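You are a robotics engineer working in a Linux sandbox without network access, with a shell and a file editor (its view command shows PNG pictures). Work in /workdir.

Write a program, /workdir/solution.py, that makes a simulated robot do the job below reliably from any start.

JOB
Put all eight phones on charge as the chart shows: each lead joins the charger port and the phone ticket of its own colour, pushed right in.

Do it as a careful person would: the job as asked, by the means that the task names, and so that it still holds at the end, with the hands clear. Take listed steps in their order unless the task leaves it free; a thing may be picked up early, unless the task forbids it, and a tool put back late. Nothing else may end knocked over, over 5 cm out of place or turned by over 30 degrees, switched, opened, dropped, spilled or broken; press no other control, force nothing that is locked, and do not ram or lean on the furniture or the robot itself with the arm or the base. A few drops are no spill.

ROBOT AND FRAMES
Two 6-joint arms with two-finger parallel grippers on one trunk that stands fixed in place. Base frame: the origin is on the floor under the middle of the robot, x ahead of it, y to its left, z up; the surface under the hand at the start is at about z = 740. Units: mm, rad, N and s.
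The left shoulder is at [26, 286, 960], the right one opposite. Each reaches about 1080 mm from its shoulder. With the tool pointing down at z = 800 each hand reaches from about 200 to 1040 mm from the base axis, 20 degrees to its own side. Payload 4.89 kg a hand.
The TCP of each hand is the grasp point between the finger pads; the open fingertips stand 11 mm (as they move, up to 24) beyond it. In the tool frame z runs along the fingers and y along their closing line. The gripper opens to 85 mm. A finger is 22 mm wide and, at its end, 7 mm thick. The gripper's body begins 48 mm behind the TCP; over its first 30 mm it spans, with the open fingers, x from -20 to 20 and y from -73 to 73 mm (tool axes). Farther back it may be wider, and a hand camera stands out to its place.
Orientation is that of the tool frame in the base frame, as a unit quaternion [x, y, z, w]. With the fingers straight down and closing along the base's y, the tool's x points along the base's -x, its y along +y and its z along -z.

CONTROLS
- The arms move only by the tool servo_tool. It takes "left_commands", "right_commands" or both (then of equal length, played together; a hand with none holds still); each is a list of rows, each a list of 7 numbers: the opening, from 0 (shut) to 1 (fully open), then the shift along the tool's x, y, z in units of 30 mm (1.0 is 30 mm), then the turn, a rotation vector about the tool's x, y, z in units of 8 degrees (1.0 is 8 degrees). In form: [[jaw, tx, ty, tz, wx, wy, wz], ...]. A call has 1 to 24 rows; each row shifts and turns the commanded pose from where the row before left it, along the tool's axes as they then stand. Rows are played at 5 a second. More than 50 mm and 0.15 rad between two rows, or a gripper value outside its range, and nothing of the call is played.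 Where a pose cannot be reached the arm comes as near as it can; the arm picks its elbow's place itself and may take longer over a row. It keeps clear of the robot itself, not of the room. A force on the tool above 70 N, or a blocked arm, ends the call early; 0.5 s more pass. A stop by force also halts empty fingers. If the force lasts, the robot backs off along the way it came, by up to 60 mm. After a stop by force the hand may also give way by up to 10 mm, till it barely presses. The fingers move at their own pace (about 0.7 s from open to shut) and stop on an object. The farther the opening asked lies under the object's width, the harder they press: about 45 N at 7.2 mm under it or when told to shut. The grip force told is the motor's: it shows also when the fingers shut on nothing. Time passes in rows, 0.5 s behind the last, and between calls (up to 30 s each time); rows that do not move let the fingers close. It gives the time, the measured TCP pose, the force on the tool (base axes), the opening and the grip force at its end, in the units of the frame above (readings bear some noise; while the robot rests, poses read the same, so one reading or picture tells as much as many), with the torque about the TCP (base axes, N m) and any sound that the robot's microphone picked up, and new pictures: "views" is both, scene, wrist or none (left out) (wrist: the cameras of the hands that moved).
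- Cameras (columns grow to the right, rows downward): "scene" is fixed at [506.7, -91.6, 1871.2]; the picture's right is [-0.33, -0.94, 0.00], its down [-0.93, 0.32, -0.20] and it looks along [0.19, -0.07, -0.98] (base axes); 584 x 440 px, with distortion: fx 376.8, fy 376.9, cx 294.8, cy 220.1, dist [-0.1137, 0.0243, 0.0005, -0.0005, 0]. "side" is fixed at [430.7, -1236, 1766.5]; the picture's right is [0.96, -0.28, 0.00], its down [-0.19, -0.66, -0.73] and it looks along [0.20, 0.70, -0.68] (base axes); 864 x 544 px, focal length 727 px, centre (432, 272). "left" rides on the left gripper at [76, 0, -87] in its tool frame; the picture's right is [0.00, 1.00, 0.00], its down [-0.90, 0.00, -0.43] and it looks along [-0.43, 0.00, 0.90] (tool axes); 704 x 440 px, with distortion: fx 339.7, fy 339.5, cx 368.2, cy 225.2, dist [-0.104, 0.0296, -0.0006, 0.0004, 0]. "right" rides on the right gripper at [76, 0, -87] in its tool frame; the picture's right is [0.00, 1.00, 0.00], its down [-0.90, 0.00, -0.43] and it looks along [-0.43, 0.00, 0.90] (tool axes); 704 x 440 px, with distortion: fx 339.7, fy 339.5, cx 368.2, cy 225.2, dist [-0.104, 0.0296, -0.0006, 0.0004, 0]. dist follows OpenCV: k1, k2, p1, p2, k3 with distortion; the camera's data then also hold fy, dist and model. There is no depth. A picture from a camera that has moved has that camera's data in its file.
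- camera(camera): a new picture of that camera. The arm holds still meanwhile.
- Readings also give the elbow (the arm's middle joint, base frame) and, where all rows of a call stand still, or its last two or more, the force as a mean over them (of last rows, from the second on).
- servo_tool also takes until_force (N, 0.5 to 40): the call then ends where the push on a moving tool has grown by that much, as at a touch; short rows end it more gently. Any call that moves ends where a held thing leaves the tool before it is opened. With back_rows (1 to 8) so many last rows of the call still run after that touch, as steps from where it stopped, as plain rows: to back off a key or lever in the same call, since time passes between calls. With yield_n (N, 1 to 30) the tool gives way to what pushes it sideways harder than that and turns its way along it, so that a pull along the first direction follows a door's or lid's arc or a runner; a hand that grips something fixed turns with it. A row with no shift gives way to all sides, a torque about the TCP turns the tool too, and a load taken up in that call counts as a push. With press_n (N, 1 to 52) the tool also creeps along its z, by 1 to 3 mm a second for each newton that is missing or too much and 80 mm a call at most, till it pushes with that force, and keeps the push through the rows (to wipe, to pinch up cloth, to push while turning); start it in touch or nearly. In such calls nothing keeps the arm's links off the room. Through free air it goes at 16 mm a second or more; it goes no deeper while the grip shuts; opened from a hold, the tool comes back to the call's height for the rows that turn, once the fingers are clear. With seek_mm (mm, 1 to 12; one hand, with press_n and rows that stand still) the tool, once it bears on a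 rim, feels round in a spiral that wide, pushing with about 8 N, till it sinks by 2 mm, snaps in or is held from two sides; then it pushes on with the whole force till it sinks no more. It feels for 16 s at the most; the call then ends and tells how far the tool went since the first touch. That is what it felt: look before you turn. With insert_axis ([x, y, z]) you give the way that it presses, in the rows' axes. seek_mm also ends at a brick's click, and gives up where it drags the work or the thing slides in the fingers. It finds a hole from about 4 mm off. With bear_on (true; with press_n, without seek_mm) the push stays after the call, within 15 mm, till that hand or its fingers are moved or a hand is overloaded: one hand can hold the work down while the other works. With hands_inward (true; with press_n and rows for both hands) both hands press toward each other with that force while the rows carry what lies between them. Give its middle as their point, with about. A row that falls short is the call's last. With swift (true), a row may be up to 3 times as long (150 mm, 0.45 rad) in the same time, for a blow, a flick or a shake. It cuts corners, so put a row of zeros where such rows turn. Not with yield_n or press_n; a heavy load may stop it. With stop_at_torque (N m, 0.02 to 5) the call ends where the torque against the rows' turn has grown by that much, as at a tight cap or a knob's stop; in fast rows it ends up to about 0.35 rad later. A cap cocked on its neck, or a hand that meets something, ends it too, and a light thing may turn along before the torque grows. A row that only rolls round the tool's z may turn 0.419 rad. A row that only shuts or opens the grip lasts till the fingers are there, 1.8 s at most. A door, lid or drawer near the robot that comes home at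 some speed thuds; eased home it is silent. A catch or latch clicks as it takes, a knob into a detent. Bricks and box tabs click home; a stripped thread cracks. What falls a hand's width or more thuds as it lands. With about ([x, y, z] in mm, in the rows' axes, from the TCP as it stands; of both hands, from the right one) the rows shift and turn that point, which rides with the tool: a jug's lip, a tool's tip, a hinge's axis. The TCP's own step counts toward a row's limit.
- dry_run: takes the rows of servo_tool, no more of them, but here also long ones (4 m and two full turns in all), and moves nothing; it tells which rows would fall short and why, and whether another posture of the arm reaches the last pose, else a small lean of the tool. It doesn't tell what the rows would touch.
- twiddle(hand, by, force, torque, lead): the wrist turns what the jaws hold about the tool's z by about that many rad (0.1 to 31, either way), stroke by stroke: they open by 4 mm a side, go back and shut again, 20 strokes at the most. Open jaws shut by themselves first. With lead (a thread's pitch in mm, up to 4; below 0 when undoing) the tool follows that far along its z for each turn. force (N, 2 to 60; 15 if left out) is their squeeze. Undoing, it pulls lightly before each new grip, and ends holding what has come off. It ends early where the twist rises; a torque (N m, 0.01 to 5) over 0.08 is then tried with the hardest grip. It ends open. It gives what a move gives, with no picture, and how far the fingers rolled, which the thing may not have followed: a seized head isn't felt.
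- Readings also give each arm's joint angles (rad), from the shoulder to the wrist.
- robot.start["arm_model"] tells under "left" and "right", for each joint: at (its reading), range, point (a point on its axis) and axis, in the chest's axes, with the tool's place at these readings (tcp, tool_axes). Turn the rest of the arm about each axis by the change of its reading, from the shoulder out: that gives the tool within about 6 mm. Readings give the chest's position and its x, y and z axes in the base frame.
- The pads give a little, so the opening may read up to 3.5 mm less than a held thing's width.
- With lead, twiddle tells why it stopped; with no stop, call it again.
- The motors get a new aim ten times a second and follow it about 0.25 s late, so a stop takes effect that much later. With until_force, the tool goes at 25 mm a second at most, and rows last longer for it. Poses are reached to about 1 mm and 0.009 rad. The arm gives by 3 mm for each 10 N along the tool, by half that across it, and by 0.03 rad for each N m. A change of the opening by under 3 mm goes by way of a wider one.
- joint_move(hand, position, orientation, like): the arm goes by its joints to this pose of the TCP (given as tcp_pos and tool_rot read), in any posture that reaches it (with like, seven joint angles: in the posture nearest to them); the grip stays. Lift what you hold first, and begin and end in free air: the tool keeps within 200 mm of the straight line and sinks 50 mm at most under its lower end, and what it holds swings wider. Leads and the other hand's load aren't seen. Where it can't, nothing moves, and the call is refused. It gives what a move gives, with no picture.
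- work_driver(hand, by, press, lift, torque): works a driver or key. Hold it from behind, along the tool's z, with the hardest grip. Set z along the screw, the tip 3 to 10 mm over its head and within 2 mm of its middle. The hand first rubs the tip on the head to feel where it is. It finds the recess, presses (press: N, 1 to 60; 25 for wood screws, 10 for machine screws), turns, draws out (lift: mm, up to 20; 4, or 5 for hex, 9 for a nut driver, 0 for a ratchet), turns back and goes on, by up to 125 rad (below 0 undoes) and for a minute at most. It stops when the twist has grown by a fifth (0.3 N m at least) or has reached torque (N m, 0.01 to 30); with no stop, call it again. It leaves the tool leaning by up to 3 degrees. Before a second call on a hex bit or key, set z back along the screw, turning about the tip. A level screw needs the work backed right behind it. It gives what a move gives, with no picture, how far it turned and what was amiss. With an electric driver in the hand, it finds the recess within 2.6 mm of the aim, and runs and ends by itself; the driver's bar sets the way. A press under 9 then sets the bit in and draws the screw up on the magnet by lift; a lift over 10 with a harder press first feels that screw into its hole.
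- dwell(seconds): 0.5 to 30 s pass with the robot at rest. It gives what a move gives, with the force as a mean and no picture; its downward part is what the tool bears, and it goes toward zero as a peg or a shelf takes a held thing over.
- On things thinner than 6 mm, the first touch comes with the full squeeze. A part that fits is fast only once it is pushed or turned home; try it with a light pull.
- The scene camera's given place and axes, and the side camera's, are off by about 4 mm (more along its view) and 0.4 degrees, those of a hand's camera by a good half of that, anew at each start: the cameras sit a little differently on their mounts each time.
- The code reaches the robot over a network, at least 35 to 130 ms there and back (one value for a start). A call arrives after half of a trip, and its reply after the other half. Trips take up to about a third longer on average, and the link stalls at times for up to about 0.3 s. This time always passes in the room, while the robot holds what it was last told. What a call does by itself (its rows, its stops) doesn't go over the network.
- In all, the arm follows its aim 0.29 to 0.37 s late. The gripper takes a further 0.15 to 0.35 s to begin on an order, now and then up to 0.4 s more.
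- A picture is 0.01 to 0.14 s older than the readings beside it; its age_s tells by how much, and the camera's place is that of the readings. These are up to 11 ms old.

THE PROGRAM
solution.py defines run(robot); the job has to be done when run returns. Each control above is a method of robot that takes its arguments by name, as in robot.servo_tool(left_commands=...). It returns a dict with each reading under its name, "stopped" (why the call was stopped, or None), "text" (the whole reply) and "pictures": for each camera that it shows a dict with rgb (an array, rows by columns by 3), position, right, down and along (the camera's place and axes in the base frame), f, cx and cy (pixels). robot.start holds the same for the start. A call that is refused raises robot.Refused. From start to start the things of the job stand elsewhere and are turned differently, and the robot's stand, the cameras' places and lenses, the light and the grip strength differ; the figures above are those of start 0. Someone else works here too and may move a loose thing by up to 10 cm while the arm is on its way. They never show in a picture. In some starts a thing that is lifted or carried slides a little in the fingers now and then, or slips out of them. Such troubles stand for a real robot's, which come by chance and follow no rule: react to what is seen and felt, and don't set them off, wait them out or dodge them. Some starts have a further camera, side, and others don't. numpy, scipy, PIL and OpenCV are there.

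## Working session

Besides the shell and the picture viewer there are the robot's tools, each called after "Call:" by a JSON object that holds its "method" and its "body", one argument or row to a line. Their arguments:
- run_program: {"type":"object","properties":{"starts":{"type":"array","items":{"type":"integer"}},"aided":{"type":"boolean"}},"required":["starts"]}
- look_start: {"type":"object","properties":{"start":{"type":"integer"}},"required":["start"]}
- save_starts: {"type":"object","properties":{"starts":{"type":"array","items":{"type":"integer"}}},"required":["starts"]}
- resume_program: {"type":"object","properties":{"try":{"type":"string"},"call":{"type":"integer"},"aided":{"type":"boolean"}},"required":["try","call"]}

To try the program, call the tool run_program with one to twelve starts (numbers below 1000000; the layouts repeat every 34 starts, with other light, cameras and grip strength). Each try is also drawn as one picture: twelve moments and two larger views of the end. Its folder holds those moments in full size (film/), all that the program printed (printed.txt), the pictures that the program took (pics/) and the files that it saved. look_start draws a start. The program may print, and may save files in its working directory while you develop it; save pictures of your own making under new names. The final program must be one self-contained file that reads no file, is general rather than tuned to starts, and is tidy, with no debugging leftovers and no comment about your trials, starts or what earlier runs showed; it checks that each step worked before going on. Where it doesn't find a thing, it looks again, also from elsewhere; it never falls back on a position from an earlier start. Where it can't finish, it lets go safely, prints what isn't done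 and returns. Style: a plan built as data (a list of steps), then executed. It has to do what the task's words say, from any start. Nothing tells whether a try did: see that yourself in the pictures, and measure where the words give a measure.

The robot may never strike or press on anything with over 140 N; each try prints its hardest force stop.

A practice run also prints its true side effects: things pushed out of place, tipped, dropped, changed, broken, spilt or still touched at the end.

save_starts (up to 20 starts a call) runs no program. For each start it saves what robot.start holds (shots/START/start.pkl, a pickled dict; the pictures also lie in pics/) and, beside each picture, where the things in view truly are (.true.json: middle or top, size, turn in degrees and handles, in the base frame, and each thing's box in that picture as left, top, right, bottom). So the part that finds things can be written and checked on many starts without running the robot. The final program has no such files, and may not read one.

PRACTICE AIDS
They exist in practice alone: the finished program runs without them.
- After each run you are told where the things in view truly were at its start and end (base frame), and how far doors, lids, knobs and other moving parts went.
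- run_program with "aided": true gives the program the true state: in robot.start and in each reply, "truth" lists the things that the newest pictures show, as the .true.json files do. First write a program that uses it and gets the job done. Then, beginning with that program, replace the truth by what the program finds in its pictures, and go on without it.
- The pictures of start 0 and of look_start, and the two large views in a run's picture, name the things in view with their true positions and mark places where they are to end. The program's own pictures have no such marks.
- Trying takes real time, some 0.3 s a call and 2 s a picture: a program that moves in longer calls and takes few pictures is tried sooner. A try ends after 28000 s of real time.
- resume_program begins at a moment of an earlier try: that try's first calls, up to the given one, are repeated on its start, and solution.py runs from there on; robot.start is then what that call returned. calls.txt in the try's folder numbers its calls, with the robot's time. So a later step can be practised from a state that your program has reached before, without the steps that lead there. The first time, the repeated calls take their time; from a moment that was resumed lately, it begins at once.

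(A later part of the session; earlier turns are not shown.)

```bash
cd /workdir && cat dev/p1_base.py
```

```text
"""Puts eight phones on charge: each lead goes from the charger port to the phone of its colour.

Units are mm, degrees and N. A hand's pose is (x, y, z, heading, lean, roll): the fingers point
down, the camera rides behind them, and a held plug points along the heading.
"""
from collections import Counter, namedtuple
from functools import cache
from itertools import product

import cv2
import numpy as np
from scipy.optimize import least_squares
from scipy.spatial.transform import Rotation

HANDS = ("left", "right")
COLOURS = ("red", "orange", "yellow", "green", "blue", "purple", "pink", "white")  # ports, from the left
HUES = {"red": (348, 374), "orange": (14, 43), "yellow": (43, 80), "green": (90, 175),
        "blue": (195, 248), "purple": (248, 294), "pink": (294, 348)}

# The charger and the rack, from the middle of the row of ports; x is the way in.
PORT_PITCH = 45.0
PORT_HEIGHT = 30.0
FRONT_LABEL = (28.0, 22.0)
TOP_LABEL = (28.0, 25.0)
TOP_LABEL_AT = (15.45, 20.1)
CHARGER_BOX = np.array([[0.0, -187.0, -30.0], [55.0, 187.0, 20.0]])
RACK_BOX = np.array([[79.0, -316.0, 28.0], [250.0, 316.0, 52.0]])
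TABLE_FRONT = -283.0
TABLE_SIDE = 640.0
PHONE_FACE = 80.0
SOCKET_HEIGHT = {"flat": 40.3, "round": 43.3}
TICKETS = {"flat": ((93.0, 111.0), 45.0), "round": ((144.0, 152.0), 51.0)}    # x range and z, by the phone's socket
TICKET_WIDTH = 33
SOCKET_SIZE = {"usb": (13.2, 5.7), "flat": (9.6, 3.6), "round": (4.6, 4.6)}

# A plug's body (length, width, thickness, corner radius) and the length of its metal tip.
Shape = namedtuple("Shape", "length width thick corner tip")
SHAPES = {"usb": Shape(22.0, 16.0, 8.0, 2.0, 9.0), "flat": Shape(20.0, 12.0, 6.5, 2.5, 7.0),
          "round": Shape(22.0, 9.0, 9.0, 2.5, 14.0)}
SLEEVE = (10.0, 2.9, 2.1)   # length and radii of the sleeve between body and cable
CABLE_RADIUS = 1.8

FINGER_REACH = 23.7     # fingertips beyond the TCP when nearly shut
FINGER_WIDTH = 22.0
FINGER_THICK = 7.0
FULL_OPENING = 85.0
CAMERA_AT = (-75.7, 0.0, 87.4)      # from the TCP, with x along the heading and z up
FINGER_ROW = 255        # the fingers hide nothing above this row of a hand's picture
GRIP_BACK = 17.5        # the fingers' middle behind a plug's front face
TRAVEL_HEIGHT = 135.0   # of the TCP over the table; the fingers then clear all leads and phones

# A lead that is held by one plug.
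FLIGHT_HEIGHT = 400.0   # of that plug, for the other to hang clear of everything
TOUCH_HEIGHT = 290.0    # of that plug, for the other to rest on the table
HANG = (-80.0, 14.0)    # the hanging plug is this far ahead, and this far to the side that the lead bends to
CURL = 45.0             # a landed plug turns this far to that side
STRETCH = 243.0         # with its plugs this far apart a lead lies still and flat
LAID = np.array([[40, 0], [0, 0], [-30, 0], [-70, -30], [-120, -70], [-170, -50], [-215, -15], [-STRETCH, 0]])  # its course then
LOOP_ROOM = (160.0, 85.0)   # a finished lead's loop needs this much before the charger and beside its sockets
UP = np.array([0.0, 0.0, 1.0])


class Trouble(Exception):
    """A step didn't work this time."""


class Stuck(Trouble):
    """A plug can't be taken where it lies."""


# ---------------------------------------------------------------- geometry

def attitude(heading, lean=0.0, roll=0.0):
    """Axes of a thing that points along the heading with its nose raised by lean."""
    return Rotation.from_euler("ZYX", [heading, -lean, roll], degrees=True).as_matrix()


def tool_axes(pose):
    return attitude(*pose[3:6]) * [-1.0, 1.0, -1.0]


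def angles_of(axes):
    heading, dip, roll = Rotation.from_matrix(axes).as_euler("ZYX", degrees=True)
    return np.array([heading, -dip, roll])


def wrap(angle):
    return (angle + 180.0) % 360.0 - 180.0


def unit(vectors):
    return vectors / np.maximum(np.linalg.norm(vectors, axis=-1, keepdims=True), 1e-9)


def sample(image, pixels):
    """The image's values at an array of (column, row) places; zero outside it."""
    flat = pixels.reshape(-1, pixels.shape[-2], 2).astype(np.float32)
    values = cv2.remap(image, flat[..., 0], flat[..., 1], cv2.INTER_LINEAR)
    return values.reshape(pixels.shape[:-1] + image.shape[2:])


def ramp(values, low, high):
    return np.clip((values - low) / (high - low), 0.0, 1.0)


def disc(diameter):
    return cv2.getStructuringElement(cv2.MORPH_ELLIPSE, (diameter, diameter))


# ---------------------------------------------------------------- pictures

class View:
    """A picture with the camera that took it."""

    def __init__(self, picture, mount=None):
        self.rgb = np.asarray(picture["rgb"], np.float32)
        self.size = np.array(self.rgb.shape[1::-1])
        self.focal = np.array([picture["f"], picture.get("fy", picture["f"])])
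        self.centre = np.array([picture["cx"], picture["cy"]])
        self.dist = np.array(picture.get("dist", np.zeros(5)), float)
        self.told_place = np.array(picture["position"], float)
        told = np.array([picture["right"], picture["down"], picture["along"]], float).T
        self.told_axes = Rotation.from_matrix(told).as_matrix()
        self.remount(np.zeros(6) if mount is None else mount)
        self.maps = {}
        self.grey = self.table_colour()

    def remount(self, mount):
        """Corrects the told pose by a shift (mm) and a turn (0.01 rad) in the camera's axes."""
        self.place = self.told_place + self.told_axes @ mount[:3]
        self.axes = self.told_axes @ Rotation.from_rotvec(mount[3:] / 100).as_matrix()
        return self

    def project(self, points):
        local = (np.asarray(points, float) - self.place) @ self.axes
        depth = np.maximum(local[..., 2], 1.0)
        x, y = local[..., 0] / depth, local[..., 1] / depth
        k1, k2, p1, p2, k3 = self.dist
        r = np.minimum(x * x + y * y, 4.0)
        scale = 1 + r * (k1 + r * (k2 + r * k3))
        bent = np.stack([x * scale + 2 * p1 * x * y + p2 * (r + 2 * x * x),
                         y * scale + p1 * (r + 2 * y * y) + 2 * p2 * x * y], -1)
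        return bent * self.focal + self.centre

    def inside(self, pixels, margin=3):
        return ((pixels > margin) & (pixels < self.size - 1 - margin)).all(-1)

    def table_colour(self):
        """The colour of the grey table, which fills most of the brighter part of a picture."""
        pixels = self.rgb[:int(0.62 * self.size[1]):4, ::4].reshape(-1, 3)
        top = pixels.max(1)
        plain = pixels[top - pixels.min(1) < 0.22 * top]
        if len(plain) < 100:
            plain = pixels
        level = plain.sum(1)
        return np.median(plain[level >= 0.7 * np.percentile(level, 85)], 0)

    def tones(self):
        """Hue, chroma, saturation and lightness, with the table as a neutral grey of lightness 1."""
        if "tones" not in self.maps:
            light, grey = (-np.log(1 - values / 262) for values in (cv2.GaussianBlur(self.rgb, (0, 0), 0.6), self.grey))
            even = ((1 - np.exp(-light * grey.mean() / grey)) / (1 - np.exp(-grey.mean()))).astype(np.float32)
            top, bottom = even.max(2), even.min(2)
            hue = cv2.cvtColor(even, cv2.COLOR_RGB2HSV)[..., 0]
            self.maps["tones"] = hue, top - bottom, (top - bottom) / (top + 0.12), even.mean(2)
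        return self.maps["tones"]

    def hue_match(self, colour):
        low, high = HUES[colour]
        return ramp((high - low) / 2 - np.abs(wrap(self.tones()[0] - (low + high) / 2)), -3, 3)

    def whiteness(self):
        """White is what is brighter than the table round it, or a thin bright line between its own shadows."""
        _, _, saturation, level = self.tones()
        light = -np.log(1 - np.minimum(level * float(self.grey.mean()) / 262, 0.98))
        filled = cv2.morphologyEx(light, cv2.MORPH_CLOSE, disc(11))
        usual = cv2.medianBlur(np.clip(60 * filled, 1, 255).astype(np.uint8), 71) / 60
        floor = cv2.blur(cv2.morphologyEx(light, cv2.MORPH_OPEN, disc(45)), (15, 15))
        bright = ramp(light / np.maximum(floor, usual), 1.16, 1.38) * ramp(saturation, 0.16, 0.09)
        ridge = cv2.morphologyEx(light, cv2.MORPH_TOPHAT, disc(9)) / (light + 0.05)
        thin = ramp(ridge, 0.09, 0.17) * ramp(light / usual, 0.85, 1.0) * ramp(cv2.dilate(saturation, disc(9)), 0.13, 0.07)
        return np.maximum(bright, thin) * ramp(level, 0.45, 0.65)

    def likeness(self, colour):
        """How much each pixel looks like that colour, from 0 to 1."""
        if colour not in self.maps:
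            full = 0.18 if colour == "pink" else 0.34
            like = self.whiteness() if colour == "white" else self.hue_match(colour) * ramp(self.tones()[2], 0.3 * full, full)
            self.maps[colour] = like.astype(np.float32)
        return self.maps[colour]

    def signal(self, colour):
        """An image that falls steeply at the outline of a thing of that colour."""
        if (colour, "signal") not in self.maps:
            _, chroma, saturation, level = self.tones()
            if colour == "white":
                signal = 0.8 * np.sqrt(np.maximum(level - chroma, 0.0)) * ramp(saturation, 0.4, 0.15)
            else:
                gain = 1.5 if colour == "pink" else 1.0
                signal = gain * self.hue_match(colour) * np.maximum(np.sqrt(chroma * saturation) - 0.03, 0.0)
            self.maps[colour, "signal"] = signal.astype(np.float32)
        return self.maps[colour, "signal"]


def level_grid(x_range, y_range, z, step):
    """Points of a level rectangle, with x down the rows and y along the columns."""
    x, y = np.meshgrid(np.arange(*x_range, step), np.arange(*y_range, step), indexing="ij")
    return np.stack([x, y, np.full_like(x, z, dtype=float)], -1)


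def image_normals(view, points, outward, along):
    """Pixels of edge points, and the edges' outward normals in the picture."""
    pixels = view.project(points)
    tangent = unit(view.project(points + 0.1 * along) - pixels)
    normals = tangent[:, ::-1] * [-1, 1]
    side = ((view.project(points + 0.1 * outward) - pixels) * normals).sum(1)
    return pixels, normals * np.sign(side)[:, None]


def peak(values, places):
    """Place and height of each row's highest value, between the samples."""
    best = np.clip(values.argmax(1), 1, len(places) - 2)
    before, at, after = (values[np.arange(len(best)), best + shift] for shift in (-1, 0, 1))
    shift = np.clip(0.5 * (before - after) / np.minimum(before - 2 * at + after, -1e-6), -1, 1)
    return places[best] + shift * (places[1] - places[0]), at


def falling_edges(image, pixels, normals, reach):
    """How far along each normal the image falls most steeply, and by how much a pixel."""
    steps = np.arange(-reach - 1, reach + 1.01, 0.25)
    profile = sample(image, pixels[:, None] + steps[:, None] * normals[:, None])
    return peak(profile[:, :-4] - profile[:, 4:], steps[2:-2])


# ---------------------------------------------------------------- the charger

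class Site:
    """The charger's frame."""

    def __init__(self, x, y, z, heading):
        self.origin = np.array([x, y, z], float)
        self.heading = float(heading)
        self.axes = attitude(heading)
        self.table = z - PORT_HEIGHT
        self.boxes = {"charger": CHARGER_BOX, "rack": RACK_BOX}     # and each plug that is in its socket

    def to_base(self, local):
        return np.asarray(local, float) @ self.axes.T + self.origin

    def to_local(self, points):
        return (np.asarray(points, float) - self.origin) @ self.axes

    def local_pose(self, pose):
        return np.r_[self.to_local(pose[:3]), pose[3] - self.heading, 0.0, 0.0]

    def pose(self, x, y, height, heading=0.0, lean=0.0):
        """A hand's pose at a height over the table."""
        return np.r_[self.to_base([x, y, height - PORT_HEIGHT]), self.heading + heading, lean, 0.0]

    def room_round(self, points):
        """The least distance of the points from the charger, the rack and the plugs in them."""
        local = self.to_local(points)
        return min(np.linalg.norm(np.maximum(np.maximum(low - local, local - high), 0), axis=-1).min()
                   for low, high in self.boxes.values())

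    def hides(self, eye, points):
        """Which points those things cover for that eye."""
        start = self.to_local(eye)
        way = self.to_local(points) - start
        way = np.where(np.abs(way) < 1e-6, 1e-6, way)
        hidden = False
        for box in self.boxes.values():
            low, high = (box[0] - start) / way, (box[1] - start) / way
            enter, leave = np.minimum(low, high).max(-1), np.maximum(low, high).min(-1)
            hidden = hidden | (enter < leave) & (enter < 1) & (leave > 0)
        return hidden


def port_y(colour):
    return (3.5 - COLOURS.index(colour)) * PORT_PITCH


def spot_charger(views, table):
    """The rough place of the row of coloured labels on the charger's top, or None."""
    step = 3.0
    grid = level_grid((450, 1100), (-750, 550), table + PORT_HEIGHT + TOP_LABEL_AT[1], step)
    pixels = [view.project(grid) for view in views]
    patches = {}
    for colour in HUES:
        seen = [cv2.blur(sample(view.likeness(colour), at), (7, 7)) for view, at in zip(views, pixels)]
        patches[colour] = 0.7 * np.max(seen, 0) + 0.3 * np.mean(seen, 0)
    best, site = 3.5, None
    for heading in np.arange(-20, 20.1, 1.0):
        axes = attitude(heading)
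        score = 0
        for colour, patch in patches.items():
            dx, dy, _ = axes @ [TOP_LABEL_AT[0], port_y(colour), 0] / step
            score = score + cv2.warpAffine(patch, np.float32([[1, 0, -dy], [0, 1, -dx]]), patch.shape[::-1])
        cell = np.unravel_index(score.argmax(), score.shape)
        if score[cell] > best:
            best, site = score[cell], Site(*grid[cell][:2], table + PORT_HEIGHT, heading)
    return site


def rectangle_edges(width, height, corner, step):
    """Rows of (a, b, outward a, outward b) along the straight parts of a rectangle."""
    rows = []
    for sign in (-1, 1):
        for a in np.linspace(corner - width / 2, width / 2 - corner, int((width - 2 * corner) / step) + 1):
            rows.append((a, sign * height / 2, 0, sign))
        for b in np.linspace(corner - height / 2, height / 2 - corner, int((height - 2 * corner) / step) + 1):
            rows.append((sign * width / 2, b, sign, 0))
    return np.array(rows, float)


def label_edges():
    """Points, outward normals and tangents of the edges of the charger's labels."""
    parts = []
    for size, second, (x, z) in ((FRONT_LABEL, UP, (0, 0)), (TOP_LABEL, np.eye(3)[0], TOP_LABEL_AT)):
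        edges = rectangle_edges(*size, 4.0, 4.0)
        plane = np.array([[0.0, 1.0, 0.0], second])
        for colour in COLOURS:
            parts.append([edges[:, :2] @ plane + [x, port_y(colour), z], edges[:, 2:] @ plane, edges[:, :1:-1] @ plane])
    return [np.vstack(part) for part in zip(*parts)]


def fit_charger(views, site):
    """Fits the charger and the hand cameras' mounts to the labels' edges.

    views maps each hand to its pictures. Gives the site, the mounts and the share of edges that agree.
    """
    points, outward, along = label_edges()
    hands = list(views)
    pairs = [(4 + 6 * index, view, view.rgb.sum(2)) for index, hand in enumerate(hands) for view in views[hand]]
    guess = np.r_[site.origin, site.heading, np.zeros(6 * len(hands))]
    height = site.origin[2]
    for reach in (14, 10, 6, 3, 2, 1.5):
        site = Site(*guess[:4])
        found = []
        for at, view, light in pairs:
            pixels, normals = image_normals(view.remount(guess[at:at + 6]), site.to_base(points),
                                            outward @ site.axes.T, along @ site.axes.T)
            offset, fall = falling_edges(light, pixels, normals, reach)
            good = (fall > 20) & (np.abs(offset) < reach) & view.inside(pixels, reach + 2)
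            found.append((good, (pixels + offset[:, None] * normals)[good], normals[good]))

        def misfit(x):
            placed = Site(*x[:4]).to_base(points)
            gaps = [((view.remount(x[at:at + 6]).project(placed[good]) - target) * normals).sum(1)
                    for (at, view, _), (good, target, normals) in zip(pairs, found)]
            return np.concatenate(gaps + [[3.0 * (x[2] - height)], x[4:] * np.tile([.2, .2, .2, .8, .8, .8], len(hands))])

        guess = least_squares(misfit, guess, loss="cauchy", f_scale=reach / 4, max_nfev=12).x
    agree = np.mean(np.abs(misfit(guess)) < 0.6)
    return Site(*guess[:4]), {hand: guess[4 + 6 * i:10 + 6 * i] for i, hand in enumerate(hands)}, agree
```

```bash
cd /workdir && cat dev/p2_plug.py
```

```text
# ---------------------------------------------------------------- the plugs
# A plug's pose is (x, y, z, heading, lean, roll) of the middle of its body's front face.

def ring(x, width, thick, corner):
    """Points round a rounded rectangle across a plug's axis."""
    turn = np.radians((np.arange(4)[:, None] * 90 + np.arange(0, 91, 30)).ravel())
    quarter = np.repeat([[1, 1], [-1, 1], [-1, -1], [1, -1]], 4, 0)
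    points = quarter * [width / 2 - corner, thick / 2 - corner] + corner * np.c_[np.cos(turn), np.sin(turn)]
    return np.c_[np.full(len(points), x), points]


def solids(kind):
    """Corner points of a plug's body and of its sleeve."""
    shape = SHAPES[kind]
    length, wide, narrow = SLEEVE
    body = [ring(x, shape.width, shape.thick, shape.corner) for x in (-0.2, 0.2 - shape.length)]
    sleeve = [ring(-shape.length - back, 2 * radius, 2 * radius, radius) for back, radius in ((0, wide), (length, narrow))]
    return np.vstack(body), np.vstack(sleeve)


def placed(pose, points):
    return np.asarray(points, float) @ attitude(*pose[3:6]).T + pose[:3]


def outline(view, kind, pose, spacing=1.2):
    """Points (in the plug's axes) on the plug's outline in a picture, and its normals there."""
    hulls = []
    for corners in solids(kind):
        pixels = view.project(placed(pose, corners)).astype(np.float32)
        order = cv2.convexHull(pixels, returnPoints=False).ravel()
        hulls.append((corners[order], pixels[order]))
    points, normals = [], []
    for index, (corners, pixels) in enumerate(hulls):
        ahead = np.roll(np.arange(len(corners)), -1)
        run = np.r_[0, np.cumsum(np.linalg.norm(pixels[ahead] - pixels, axis=1))]
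        apart = spacing * view.focal[0] / np.linalg.norm(pose[:3] - view.place)
        at = np.arange(0, run[-1], max(apart, run[-1] / 200))
        edge = np.searchsorted(run, at, "right") - 1
        part = ((at - run[edge]) / np.maximum(np.diff(run)[edge], 1e-6))[:, None]
        on = corners[edge] * (1 - part) + corners[ahead][edge] * part
        seen = pixels[edge] * (1 - part) + pixels[ahead][edge] * part
        normal = unit(pixels[ahead] - pixels)[edge][:, ::-1] * [1, -1]
        normal *= np.sign(((seen - pixels.mean(0)) * normal).sum(1))[:, None]
        free = np.array([cv2.pointPolygonTest(hulls[1 - index][1], (float(u), float(v)), True) < -0.6 * apart
                         for u, v in seen], bool)
        free &= on[:, 0] > 0.3 - SHAPES[kind].length - SLEEVE[0]
        points.append(on[free])
        normals.append(normal[free])
    return np.vstack(points), np.vstack(normals)


def edge_strength(fall):
    return np.clip((fall - 0.008) / 0.03, 0.0, 1.0)


def fit_plug(views, colour, kind, start, spread, reaches=(4.0, 2.5, 1.5), table=None, around=None):
    """Fits a plug's pose to its outline in the pictures; gives the pose and the share of the outline that agrees.

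    spread tells how far the pose may be from around (or from start), along the plug's own axes.
    """
    pose = np.array(start, float)
    around = pose.copy() if around is None else np.array(around, float)
    axes, body = attitude(*around[3:]), solids(kind)[0]
    for reach in reaches:
        found, count = [], 0
        for view in views:
            points, normals = outline(view, kind, pose)
            pixels = view.project(placed(pose, points))
            offset, fall = falling_edges(view.signal(colour), pixels, normals, reach)
            weight = edge_strength(fall) * (np.abs(offset) < reach) * view.inside(pixels)
            found.append((view, points, pixels + offset[:, None] * normals, normals, weight))
            count += view.inside(pixels).sum()

        def gaps(x):
            return [((view.project(placed(x, points)) - target) * normals).sum(1) for view, points, target, normals, _ in found]

        def misfit(x):
            scale = max(0.5, reach / 3)
            soft = [0.8 * weight * np.sign(gap) * scale * np.sqrt(np.log1p((gap / scale) ** 2))
                    for gap, (*_, weight) in zip(gaps(x), found)]
            prior = np.r_[(x[:3] - around[:3]) @ axes, x[3:] - around[3:]] / spread
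            resting = []
            if table is not None:
                lift = placed(x, body)[:, 2].min() - table
                resting = [4 * lift if lift < 0 else np.sqrt(2 * np.log1p((lift / 0.4) ** 2))]
            return np.concatenate(soft + [prior, resting])

        pose = least_squares(misfit, pose, x_scale=[1, 1, 1, 3, 3, 6], diff_step=None, max_nfev=12).x
    agree = sum((weight * (np.abs(gap) < 1.0)).sum() for gap, (*_, weight) in zip(gaps(pose), found))
    return pose, agree / max(count, 20)


def silhouette_kernel(kind, heading, slope, size):
    """A lying plug as it shows on a map of 1 mm cells, and the length of its outline."""
    shape, fine = SHAPES[kind], 4
    kernel = np.zeros((size * fine, size * fine), np.uint8)
    back = -shape.length - SLEEVE[0]
    cable = np.vstack([ring(x, 2 * CABLE_RADIUS, 2 * CABLE_RADIUS, CABLE_RADIUS) for x in (back, back - 4)])
    for corners in (*solids(kind), cable):
        points = (corners + [shape.length / 2, 0, 0]) @ attitude(heading).T
        cells = (points[:, :2] + points[:, 2:] * slope + size / 2) * fine - 0.5
        cv2.fillConvexPoly(kernel, cv2.convexHull(np.round(cells[:, ::-1]).astype(np.int32)), 255)
    length = cv2.arcLength(cv2.findContours(kernel, cv2.RETR_EXTERNAL, cv2.CHAIN_APPROX_TC89_L1)[0][0], True) / fine
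    return cv2.resize(kernel.astype(np.float32) / 255, (size, size), interpolation=cv2.INTER_AREA), length


def best_lie(view, colour, kind, spot):
    """The pose of a lying plug near the spot whose outline best follows the picture's edges, and its score."""
    size, slack = 61, 11
    half = size // 2 + slack
    grid = level_grid((spot[0] - half, spot[0] + half + 0.5), (spot[1] - half, spot[1] + half + 0.5), spot[2], 1.0)
    signal = cv2.GaussianBlur(sample(view.signal(colour), view.project(grid)), (0, 0), 0.7)
    down, across = np.gradient(signal)
    steep = np.hypot(down, across) + 1e-6
    edge = edge_strength(steep * 0.7) / steep
    outflow = -(np.gradient(down * edge, axis=0) + np.gradient(across * edge, axis=1)).astype(np.float32)
    slope = (spot[:2] - view.place[:2]) / (view.place[2] - spot[2])
    best = (-1.0, None)
    for heading in range(-180, 180, 9):
        kernel, length = silhouette_kernel(kind, heading, slope, size)
        _, score, _, (column, row) = cv2.minMaxLoc(cv2.matchTemplate(outflow, kernel, cv2.TM_CCORR) / length)
        if score > best[0]:
            middle = spot + [row - slack, column - slack, 0]
            best = (score, np.r_[middle + attitude(heading)[:, 0] * SHAPES[kind].length / 2, heading, 0.0, 0.0])
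    return best[1], best[0]


def body_colours(view, kind, pose):
    """The mean likeness of the plug's body to each colour."""
    shape = SHAPES[kind]
    x, y = np.meshgrid(np.linspace(1 - shape.length, -1, 12), np.linspace(0.7 - shape.width / 2, shape.width / 2 - 0.7, 9))
    pixels = view.project(placed(pose, np.stack([x, y, np.zeros_like(x)], -1)))
    return {colour: float(sample(view.likeness(colour), pixels).mean()) for colour in COLOURS}


def shows_colour(view, colour, kind, pose):
    shares = body_colours(view, kind, pose)
    if colour == "white":
        return shares.pop("white") > 0.4 and sum(shares.values()) < 0.22 and shares["pink"] < 0.1
    return shares[colour] > (0.2 if colour == "pink" else 0.6)


Sighting = namedtuple("Sighting", "pose score")


def middle_of(pose, kind):
    return placed(pose, [-SHAPES[kind].length / 2, 0, 0])


def resting_poses(site, kind, pose):
    """A plug at that place and heading as it lies flat and, unless it is round, as it stands on its edge."""
    shape = SHAPES[kind]
    return [np.r_[pose[:2], site.table + height / 2, pose[3], 0, roll]
            for height, roll in ((shape.thick, 0), (shape.width, 90))[:1 if kind == "round" else 2]]


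def on_edge(pose):
    return abs(wrap(2 * pose[5])) > 100


def tilt_of(pose):
    """How far a plug is rolled from lying flat, or from standing on its edge."""
    return wrap(2 * pose[5] - 180 * on_edge(pose)) / 2


def upright_sides(kind, pose):
    """How far apart those sides of a plug are that stand upright."""
    return SHAPES[kind].thick if on_edge(pose) else SHAPES[kind].width


def open_table(view, site, grid):
    """Which points just over the table a picture shows well."""
    local = site.to_local(grid)
    shown = view.inside(view.project(grid), 6) & (local[..., 0] > TABLE_FRONT - 45) & (local[..., 0] < 220)
    shown &= np.linalg.norm(grid - view.place, axis=-1) < min(560, 1.7 * (view.place[2] - site.table))
    shown &= (local[..., 0] < PHONE_FACE - 20) | (np.abs(local[..., 1]) > RACK_BOX[1, 1] + 25)
    return shown & ~site.hides(view.place, grid)


def spot_plugs(view, site, colour, kind, near=None, radius=400):
    """The plugs of that colour and kind that seem to lie on the table in a picture, the best first."""
    centre = view.place if near is None else near
    grid = level_grid(centre[0] + np.array([-radius, radius]), centre[1] + np.array([-radius, radius]), site.table + 4, 2.0)
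    pixels = view.project(grid)
    bulk = cv2.GaussianBlur(sample(view.likeness(colour), pixels) * open_table(view, site, grid), (0, 0), 2.0)
    if colour == "white":
        level = sample(view.tones()[3], pixels)
        bulk *= level / (cv2.blur(level, (25, 25)) + 0.2)
    lies = []
    for _ in range(12 if colour == "white" else 6):
        _, height, _, (column, row) = cv2.minMaxLoc(bulk)
        if height < 0.35:
            break
        cv2.circle(bulk, (column, row), 8, 0.0, -1)
        lies.append(Sighting(*best_lie(view, colour, kind, grid[row, column])))
    found = []
    for pose, score in sorted(lies, key=lambda lie: -lie.score)[:4]:
        new = all(np.linalg.norm(pose[:2] - other.pose[:2]) > 10 for other in found)
        if score > 0.35 and new and open_table(view, site, middle_of(pose, kind)):
            fits = []
            for start in resting_poses(site, kind, pose):
                if not fits or fits[0].score < 0.7:
                    fits.append(Sighting(*fit_plug([view], colour, kind, start, (4, 4, 0.5, 8, 3, 5), (2.5, 1.5))))
            pose, agree = max(fits, key=lambda fit: fit.score - 0.1 * on_edge(fit.pose))
            if shows_colour(view, colour, kind, pose):
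                found.append(Sighting(pose, (score + agree) / 2))
    return sorted(found, key=lambda sighting: -sighting.score)


def raised_to_match(view, other, colour, kind, pose):
    """The pose, slid along the line of sight of one picture to where it fits the other best."""
    sight = view.place - middle_of(pose, kind)
    shifts = np.arange(0, 90, 1.0)[:, None] * sight / sight[2]
    points, normals = outline(other, kind, pose)
    pixels = other.project(placed(pose, points) + shifts[:, None])
    fall = sample(other.signal(colour), pixels - 2 * normals) - sample(other.signal(colour), pixels + 2 * normals)
    score = np.clip(fall / 0.15, -0.5, 1.0).mean(1) - 0.001 * shifts[:, 2]
    return pose + np.r_[shifts[score.argmax()], 0, 0, 0]


def measure_plug(views, site, colour, kind, near, radius=45):
    """The pose in space of the plug near a spot, from two close pictures. It lies flat unless they show otherwise."""
    best = Sighting(None, 0.0)
    for view, other in (views, views[::-1]):
        for sighting in spot_plugs(view, site, colour, kind, near, radius)[:2]:
            starts = resting_poses(site, kind, sighting.pose)
            fits = [Sighting(*fit_plug(views, colour, kind, starts[0], (5, 5, 0.02, 10, 0.05, 0.05)))]
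            for start in starts if fits[0].score < 0.85 else ():
                start = raised_to_match(view, other, colour, kind, start)
                pose, agree = fit_plug(views, colour, kind, start, (5, 5, 6, 10, 12, 20), (5.0, 3.5, 2.5, 1.5), site.table)
                fits.append(Sighting(pose * [1, 1, 1, 1, 1, kind != "round"], agree - 0.12))
            for fit in fits:
                if fit.score > best.score and any(shows_colour(each, colour, kind, fit.pose) for each in views):
                    best = fit
            if best.score > 0.7:
                return best
    return best


def looks_seated(views, colour, kind, home):
    """Whether the pictures show a plug of that colour at that pose, and not drawn back from it."""
    middle = middle_of(home, kind)
    views = sorted(views, key=lambda view: np.linalg.norm(view.place - middle))[:2]
    pose, agree = fit_plug(views, colour, kind, home, (4, 0.5, 0.5, 1, 1, 1))
    back = (home[:3] - pose[:3]) @ attitude(home[3])[:, 0]
    share = max(body_colours(view, kind, pose)[colour] for view in views)
    log('inspect', colour, kind, back, agree, share)  #D
    return share > 0.2 and agree > 0.2 and (back < 2.0 or agree < 0.4)


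# ---------------------------------------------------------------- the cables

def leads_through(views, points, colours=COLOURS, spared=None):
    """How surely a lead of those colours runs through each point: it has to show there in every picture.

    spared is the kind and pose of a plug that doesn't count.
    """
    seen = []
    for view in views:
        pixels, counts = view.project(points), np.ones(view.size[::-1], np.float32)
        for corners in solids(spared[0]) if spared else ():
            hull = cv2.convexHull(np.round(view.project(placed(spared[1], corners))).astype(np.int32))
            cv2.polylines(cv2.fillConvexPoly(counts, hull, 0.0), [hull], True, 0.0, 5)
        seen.append([sample(view.likeness(colour) * counts, pixels) for colour in colours])
    return np.min(seen, 0).max(0)


def crowding(views, grid, spared=None):
    """How much lies at each point of a level grid, with the leads that hang over it counting less."""
    heights, weights = (0, 10, 19, 28, 37, 46, 55), (1.0, 0.4, 0.3, 0.3, 0.2, 0.2, 0.2)
    return sum(weight * leads_through(views, grid + height * UP, spared=spared) for height, weight in zip(heights, weights))


def cable_stretches(views, site, colour, near):
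    """Poses on fairly straight and level stretches of a lead round a spot, heading toward that spot."""
    found = []
    for height in np.arange(2.0, 75.0, 3.0):
        grid = level_grid(near[0] + np.array([-170, 130]), near[1] + np.array([-170, 170]), site.table + height, 1.5)
        points = grid[leads_through(views, grid, [colour]) > 0.5]
        found.append(points[~np.any([site.hides(view.place, points) for view in views], 0)])
    points = np.vstack(found)
    stretches = []
    for point in points[np.unique(np.round(points / 7), axis=0, return_index=True)[1]]:
        around = points[np.linalg.norm(points - point, axis=1) < 13]
        if len(around) < 20:
            continue
        middle = around.mean(0)
        spread, axes = np.linalg.eigh(np.cov(around.T * [[1], [1], [0.5]]))
        along = axes[:, 2] * np.sign(axes[:2, 2] @ (near - middle)[:2] + 1e-9)
        if spread[2] > 30 and spread[1] < 6 and abs(along[2]) < 0.3:
            stretches.append(np.r_[middle, np.degrees(np.arctan2(along[1], along[0])), 0, 0])
    return stretches


class TableMap:
    """Where the leads lie, as wide pictures show them. Places and poses are in the site's frame."""

    CELL = 2.0

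    def __init__(self, site):
        self.site = site
        self.grid = level_grid((TABLE_FRONT + 5, 90.0), (-TABLE_SIDE, TABLE_SIDE), 3 - PORT_HEIGHT, self.CELL)
        self.leads = {colour: np.zeros(self.grid.shape[:2], np.float32) for colour in COLOURS}

    def update(self, views):
        """Takes each place that the pictures show from the nearest of them, and drops stray specks of colour."""
        points, nearest = self.site.to_base(self.grid), np.full(self.grid.shape[:2], 1.6)
        for view in views:
            pixels = view.project(points)
            slant = np.linalg.norm(points - view.place, axis=-1) / (view.place[2] - self.site.table)
            shown = open_table(view, self.site, points) & (pixels[..., 1] < FINGER_ROW) & (slant < nearest)
            nearest[shown] = slant[shown]
            for colour, lead in self.leads.items():
                lead[shown] = sample(view.likeness(colour), pixels)[shown]
        for lead in self.leads.values():
            labels = cv2.connectedComponents(cv2.dilate((lead > 0.4).astype(np.uint8), disc(7)))[1]
            areas = np.bincount(labels.ravel(), (lead > 0.4).ravel())
            lead *= (areas > max(0.25 * areas.max(), 30))[labels]

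    def course(self, colour):
        """The places that a lead runs through."""
        return self.grid[self.leads[colour] > 0.4]

    def at(self, image, places):
        """The values of a map at an array of places."""
        return sample(image, (places[..., 1::-1] - self.grid[0, 0, 1::-1]) / self.CELL)

    def clutter(self, colours):
        """A map of how near those leads are: about 1 on a cable, and 0.1 at 40 mm from it."""
        leads = sum((self.leads[colour] for colour in colours), np.zeros(self.grid.shape[:2], np.float32))
        return 12 * cv2.GaussianBlur(leads, (0, 0), 18 / self.CELL)

    def area(self, colour, pose, x_range, y_range):
        """How many square mm of a lead lie within a rectangle at a pose."""
        return self.at(self.leads[colour], placed(pose, level_grid(x_range, y_range, 0.0, self.CELL))).sum() * self.CELL ** 2

    def bend_side(self, colour, plug):
        """1 if the lead comes back on the left of its plug, and -1 if on the right."""
        left, right = (self.area(colour, plug, (-80, 20), y_range) for y_range in ((12, 70), (-70, -12)))
        return 1.0 if left > right else -1.0

    def lies_over(self, upper, lower):
        """Whether one lead breaks the other's line."""
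        places = self.grid[self.leads[upper] - self.leads[lower] > 0.6]
        if not len(places):
            return False
        lines = np.array([np.outer([-11, -7, 7, 11], attitude(heading)[:, 0]) for heading in range(0, 180, 10)])
        return bool(self.at(self.leads[lower], places[:, None] + lines.reshape(-1, 3)).reshape(-1, 4).min(1).max() > 0.45)
```

```bash
cd /workdir && cat dev/p3_phone.py dev/p4_arm.py dev/x_debug.py; cat tmp/v.py; cat tmp/tr.py
```

```text
# ---------------------------------------------------------------- the phones

Socket = namedtuple("Socket", "place kind")     # place is the middle of its mouth, in the site's frame


def rim_contrast(views, site, kind, places):
    """How much a bright rim stands out round a dark hole at each of the places."""
    if kind == "round":
        turn = np.arange(12) * np.pi / 6
        edges = np.c_[np.cos(turn), np.sin(turn), np.cos(turn), np.sin(turn)] * [*np.divide(SOCKET_SIZE[kind], 2), 1, 1]
    else:
        edges = rectangle_edges(*SOCKET_SIZE[kind], 0.8, 1.0)
    rim, hole = (np.insert(edges[:, :2] + out * edges[:, 2:], 0, 0.0, 1) for out in (0.4, -0.6))
    total = 0
    for view in views:
        light = np.sqrt(view.rgb.mean(2))
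        bright, dark = (sample(light, view.project(site.to_base(places[:, None] + part))) for part in (rim, hole))
        total = total + np.clip(bright - dark, -3, 3).mean(1)
    return total / len(views)


def fit_socket(views, site, socket, reach):
    """The socket as the pictures show it within reach of where it was thought to be, and how clearly."""
    mouth = site.to_base(socket.place)
    views = [view for view in views if view.inside(view.project(mouth), 15)
             and np.linalg.norm(mouth - view.place) < 330 and (mouth - view.place) @ site.axes[:, 0] > 60]
    if not views:
        return socket, 0.0
    place = socket.place
    for span, step in ((np.array(reach, float), 0.5), (np.minimum(reach, 0.4), 0.2)):
        steps = [np.arange(-side, side + 0.01, step) for side in span]
        places = place + np.stack(np.meshgrid(*steps), -1).reshape(-1, 3)
        contrast = rim_contrast(views, site, socket.kind, places)
        place = places[contrast.argmax()]
    return Socket(place, socket.kind), contrast.max()


def find_phone(views, site, colour, others):
    """The socket of the phone with a ticket of that colour; others are the sockets of the phones already found."""
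    y_range = (-420.0, 420.0)
    ys = np.arange(*y_range, 1.0)
    free = np.all([np.abs(ys - socket.place[1]) > 50 for socket in others], 0)
    ticket = np.r_[np.full(6, -0.5 / 12), np.full(TICKET_WIDTH, 1 / TICKET_WIDTH), np.full(6, -0.5 / 12)]
    options = []
    for kind, (x_range, z) in TICKETS.items():
        strip = site.to_base(level_grid(x_range, y_range, z, 1.0))
        shown = np.max([np.convolve(sample(view.likeness(colour), view.project(strip)).mean(0), ticket, "same")
                        for view in views], 0) * free
        rough = Socket(np.array([PHONE_FACE, ys[shown.argmax()], SOCKET_HEIGHT[kind]]), kind)
        if shown.max() > 0.4:
            socket, contrast = fit_socket(views, site, rough, (3, 6, 0))
            options.append((shown.max() * contrast, socket))
    log('phone', colour, [(round(float(q), 2), s.kind, s.place.round(1).tolist()) for q, s in options])  #D
    quality, socket = max(options, key=lambda option: option[0], default=(0, None))
    if quality < 0.4:
        raise Trouble(f"the {colour} phone wasn't found")
    return socket


# ---------------------------------------------------------------- the arms

Hold = namedtuple("Hold", "offset lean")    # a plug's front face from the TCP, and the hand's lean against it


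def hand_for(plug, hold):
    """The hand's pose that brings a held plug to that pose."""
    angles = np.array([plug[3], plug[4] + hold.lean, 0.0])
    return np.r_[plug[:3] - attitude(*angles) @ hold.offset, angles]


def plug_in_hand(hand, hold):
    return np.r_[placed(hand, hold.offset), hand[3], hand[4] - hold.lean, hand[5]]


def hold_at(lean, depth=3.0, back=GRIP_BACK):
    """The hold with the fingertips that deep beyond the plug's axis."""
    return Hold(attitude(0, -lean) @ [back, 0, 0] - (FINGER_REACH - depth) * UP, lean)


def raised(pose, height):
    return np.asarray(pose, float) + np.r_[height * UP, 0, 0, 0]


def rolled(pose, plug, angle):
    """A pose, turned by that angle round a plug's axis."""
    turn = Rotation.from_rotvec(angle * attitude(*plug[3:5])[:, 0], degrees=True).as_matrix()
    heading, lean, roll = angles_of(turn @ attitude(*pose[3:]))
    return np.r_[plug[:3] + turn @ (pose[:3] - plug[:3]), pose[3] + wrap(heading - pose[3]), lean, roll]


def backed(pose, distance):
    """A hand's pose, drawn back along its fingers."""
    return np.r_[placed(pose, distance * UP), pose[3:]]


def steps_between(start, end, step, turn):
    way = end - start
    count = int(np.ceil(max(np.linalg.norm(way[:3]) / step, np.linalg.norm(way[3:]) / turn, 1e-6)))
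    return [start + way * (index + 1) / count for index in range(count)]


def gripper_hull(opening):
    """Points on the outside of the gripper and its camera, in the hand's axes."""
    gap = opening / 2
    heights, half_widths, half_lengths = zip((0, gap + 7, 11), (30, gap + 9, 11), (37, gap + 15, 13), (45, gap + 28, 19),
                                             (52, gap + 32, 20), (92, 66, 20), (110, 66, 38))
    points = [[x * np.interp(z, heights, half_lengths), y * np.interp(z, heights, half_widths), z - FINGER_REACH]
              for z in range(0, 111, 5) for x in (-1, 0, 1) for y in (-1, -0.5, 0, 0.5, 1)]
    return np.array(points + [[x, y, 70.0] for x in (-95, -60) for y in (-25, 0, 25)])


class Arm:
    """One arm, moved through lists of poses."""

    def __init__(self, robot, hand, sounds):
        self.robot, self.hand, self.sounds = robot, hand, sounds
        self.reading = robot.start
        self.opening = FULL_OPENING
        self.mount = np.zeros(6)
        self.side = 1.0 if hand == "left" else -1.0
        model = robot.start["arm_model"][hand]
        joints = np.array(model["point"], float)
        self.shoulder = joints[0] + robot.start["chest position"]
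        self.span = np.linalg.norm(joints[3] - joints[0]) + np.linalg.norm(joints[4] - joints[3])
        self.offset = np.linalg.norm(joints[5] - joints[4])
        along = np.array(model["tool_axes"][2], float)
        self.tool_length = (model["tcp"] - joints[5]) @ along
        self.wrist = np.linalg.norm(np.cross(joints[6] - joints[5], along))
        self.roll_limit = np.degrees(model["range"][6][1])
        self.rest = np.r_[self.shoulder + [400, self.side * 200, 70], 0, 0, 0]

    def read(self, name):
        return np.array(self.reading[f"{self.hand}_{name}"], float)

    @property
    def pose(self):
        angles = angles_of(Rotation.from_quat(self.read("tool_rot")).as_matrix() * [-1.0, 1.0, -1.0])
        joints = self.read("joint angles")
        wound = self.side * np.degrees(joints[6] - joints[0])
        angles[0] = wound + wrap(angles[0] - wound)
        return np.r_[self.read("tcp_pos"), angles]

    def stretch(self, pose):
        """How many mm the arm has to spare at that pose, and the bearing of its plane."""
        along = tool_axes(pose)[:, 2]
        wrist = pose[:3] - self.tool_length * along - self.shoulder
        bearing = np.arctan2(wrist[1], wrist[0]) + self.side * np.arcsin(min(1, self.offset / np.hypot(*wrist[:2])))
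        normal = np.array([-np.sin(bearing), np.cos(bearing), 0.0])
        link = wrist - self.wrist * unit(np.cross(along, normal))
        return self.span - np.linalg.norm(link - normal * (link @ normal)), np.degrees(bearing)

    def reaches(self, pose):
        return self.stretch(pose)[0] > 12

    def nearest(self, pose):
        """The pose, drawn toward the shoulder and turned as far as is needed to reach it."""
        pose = np.array(pose, float)
        while not self.reaches(pose):
            pose[:2] += 2 * unit(self.shoulder[:2] - pose[:2])
        bearing = self.stretch(pose)[1]
        pose[3] = bearing + np.clip(pose[3] - bearing, 9 - self.roll_limit, self.roll_limit - 9)
        return pose

    def attains(self, pose):
        return np.allclose(self.nearest(pose), pose)

    def unwound(self, pose):
        """The same pose, with its heading counted the way that the wrist turns to it."""
        bearing = self.stretch(pose)[1]
        return np.r_[pose[:3], bearing + wrap(pose[3] - bearing), pose[4:]]

    def note(self, reply):
        if reply.get("heard"):
            self.sounds.append(str(reply["heard"]))
        return reply

    def play(self, rows, **options):
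        """Plays rows of shifts and turns with the present opening; tells whether they ran to the end."""
        rows = [[float(self.opening / FULL_OPENING)] + [float(value) for value in row] for row in rows]
        for first in range(0, len(rows), 24):
            self.reading = self.note(self.robot.servo_tool(**{f"{self.hand}_commands": rows[first:first + 24]}, **options))
            if self.reading["stopped"]:
                return False
        return True

    def move(self, *poses, step=45.0, turn=8.2, rest=1, **options):
        """Goes through the poses, in lines as straight as its reach allows; tells whether nothing stopped it."""
        way, rows = [self.pose], []
        for pose in poses:
            for between in steps_between(way[-1], self.nearest(pose), step, turn):
                way += steps_between(way[-1], self.nearest(between), 49.0, 8.4)
        for start, end in zip(way, way[1:]):
            axes = tool_axes(start)
            twist = Rotation.from_matrix(axes.T @ tool_axes(end)).as_rotvec(degrees=True)
            rows.append(np.r_[axes.T @ (end - start)[:3] / 30, twist / 8])
        return self.play(rows + [np.zeros(6)] * rest, **options)

    def go(self, *poses, **options):
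        """Like move, but it has to arrive."""
        if not self.move(*poses, **options):
            raise Trouble(f"the {self.hand} hand was {self.reading['stopped'][:120]}")
        if np.linalg.norm(self.pose[:3] - self.nearest(poses[-1])[:3]) > 12:
            raise Trouble(f"the {self.hand} hand didn't arrive")

    def travel(self, pose, level):
        """Goes to a pose, keeping above that level on the way."""
        start = self.pose
        way = [raised(start, level - start[2])] if start[2] < level - 5 else []
        way += [raised(pose, level - pose[2])] if pose[2] < level - 5 else []
        self.go(*way, pose)

    def grip(self, opening):
        """Opens or shuts the fingers; gives the opening that they reach."""
        self.opening = opening
        self.play([np.zeros(6)])
        return float(self.read("grip_width"))

    def look(self):
        """A picture, placed by the hand's own pose."""
        picture = self.note(self.robot.camera(camera=self.hand))["pictures"][self.hand]
        return View(dict(picture, position=placed(self.pose, CAMERA_AT)), self.mount)


import time, pickle, traceback
_spy = None
class Spy:
    def __init__(s, robot):
        global _spy
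        _spy = s
        s._r = robot; s.start = robot.start; s.Refused = robot.Refused; s.log = []; s.n = 0; s.t0 = time.time(); s.t = 0; s.lines = []; s.pic = 0
    def __getattr__(s, name):
        def call(**k):
            r = getattr(s._r, name)(**k); s.n += 1
            e = {a: b for a, b in r.items() if a not in ('text', 'pictures')}
            e['call'] = name; e['real'] = time.time() - s.t0; e['args'] = k; e['n'] = s.n
            s.t = r.get('time', s.t)
            if name == 'camera': s.pic = s.n
            s.log.append(e)
            if r.get('heard') and r['heard'] != 'snap': log('HEARD', r['heard'])
            return r
        return call
def _fmt(a):
    if isinstance(a, (float, np.floating)): return '%.2f' % a
    if isinstance(a, np.ndarray): return '[' + ' '.join('%.1f' % v for v in a.ravel()) + ']'
    if isinstance(a, dict): return ' '.join(k + ':' + ','.join('%.3f' % x for x in v) for k, v in a.items())
    return str(a)
def log(*a):
    s = _spy
    line = '%4d p%-4d %4.0fs %4.0fr ' % (s.n, s.pic, s.t, time.time() - s.t0) + ' '.join(map(_fmt, a))
    s.lines.append(line)
_run = run
def run(robot):
    try:
        _run(robot)
    except Exception:
        log(traceback.format_exc()); print(traceback.format_exc()[-600:])
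    finally:
        open('log.txt', 'w').write('\n'.join(_spy.lines) + '\n')
        pickle.dump(_spy.log, open('log.pkl', 'wb'))
        print('troubles', sum('TROUBLE' in l for l in _spy.lines), 'real %.0f cpu %.0f' % (time.time() - _spy.t0, time.process_time()))
import sys; sys.path.insert(0,'/workdir/dev')
from tools import *
# v.py cols scale run:n,n,n ...   [crop x0,y0,x1,y1 through env C]
L=lib(); c=int(sys.argv[1]); s=float(sys.argv[2]); ims=[]
for a in sys.argv[3:]:
    r,ns=a.split(':'); r=r.replace('/','_start'); R=Run(r,L)
    for n in ns.split(','):
        n=int(n); n=min(R.files,key=lambda m:abs(m-n)+.1*(m>n)); im=cv2.resize(cv2.imread(R.files[n]),(704,440))
        if os.environ.get('C'): x0,y0,x1,y1=map(int,os.environ['C'].split(',')); im=im[y0:y1,x0:x1]
        im=cv2.resize(im,None,fx=s,fy=s,interpolation=cv2.INTER_CUBIC if s>1 else cv2.INTER_AREA); cv2.putText(im,f'{r[4:]}:{n}',(4,16),0,.55,(0,255,255),2); ims.append(im)
while len(ims)%c: ims.append(ims[0]*0)
cv2.imwrite('/workdir/tmp/a.png',np.vstack([np.hstack(ims[i:i+c]) for i in range(0,len(ims),c)]))
import sys,re
# prints the steps that had trouble, briefly;  A=1: all steps;  R=from,to: call range
import os
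lo,hi=map(int,os.environ.get('R','0,99999').split(','))
for d in sys.argv[1:]:
    d=d if '/' in d and 'runs' in d else 'runs/'+d.replace('/','_start')
    L=open(d+'/log.txt').read().split('\n'); blocks=[[]]
    for l in L:
        if ' == ' in l: blocks.append([])
        blocks[-1].append(l)
    print('#####',d); ok=[]
    for b in blocks:
        if not b or not b[0].strip() or not lo<=int(b[0].split()[0])<=hi: continue
        if os.environ.get('A') or any(k in l for l in b for k in('TROUBLE','HEARD','Traceback')):
            if ok: print('ok:',' '.join(ok)); ok=[]
            push=[]
            for l in b:
                l=re.sub(r' +\d+s +\d+r','',l); w=l.split()
                if len(w)<3: continue
                if w[2] in('ready','enter','order','down','survey','costs','FAILED','phone','site','inspect') and not os.environ.get('X'): continue
                if w[2]=='push': push.append(w[3]+('S' if 'snap' in l else '')); continue
                if push: print('      push',' '.join(push)); push=[]
                l=re.sub(r'(\d)\.\d(?=[ \]])',r'\1',l).replace('-0 ','0 ').replace('-0]','0]')
                if w[2]=='hold': l=re.sub(r'hold .*seen','hold',l)
                if w[2]=='width': l=l[:l.index('[')]
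                print(re.sub(r'^ *\d+ ','',l)[:int(os.environ.get('W',130))])
            if push: print('      push',' '.join(push))
        elif ' == ' in b[0]:
            w=b[0].split(); ok.append(w[1]+':'+'-'.join([w[5][:4]]*(w[5]!='plug_in')+[x[:3] for x in w[6:]]))
    if ok: print('ok:',' '.join(ok))
```

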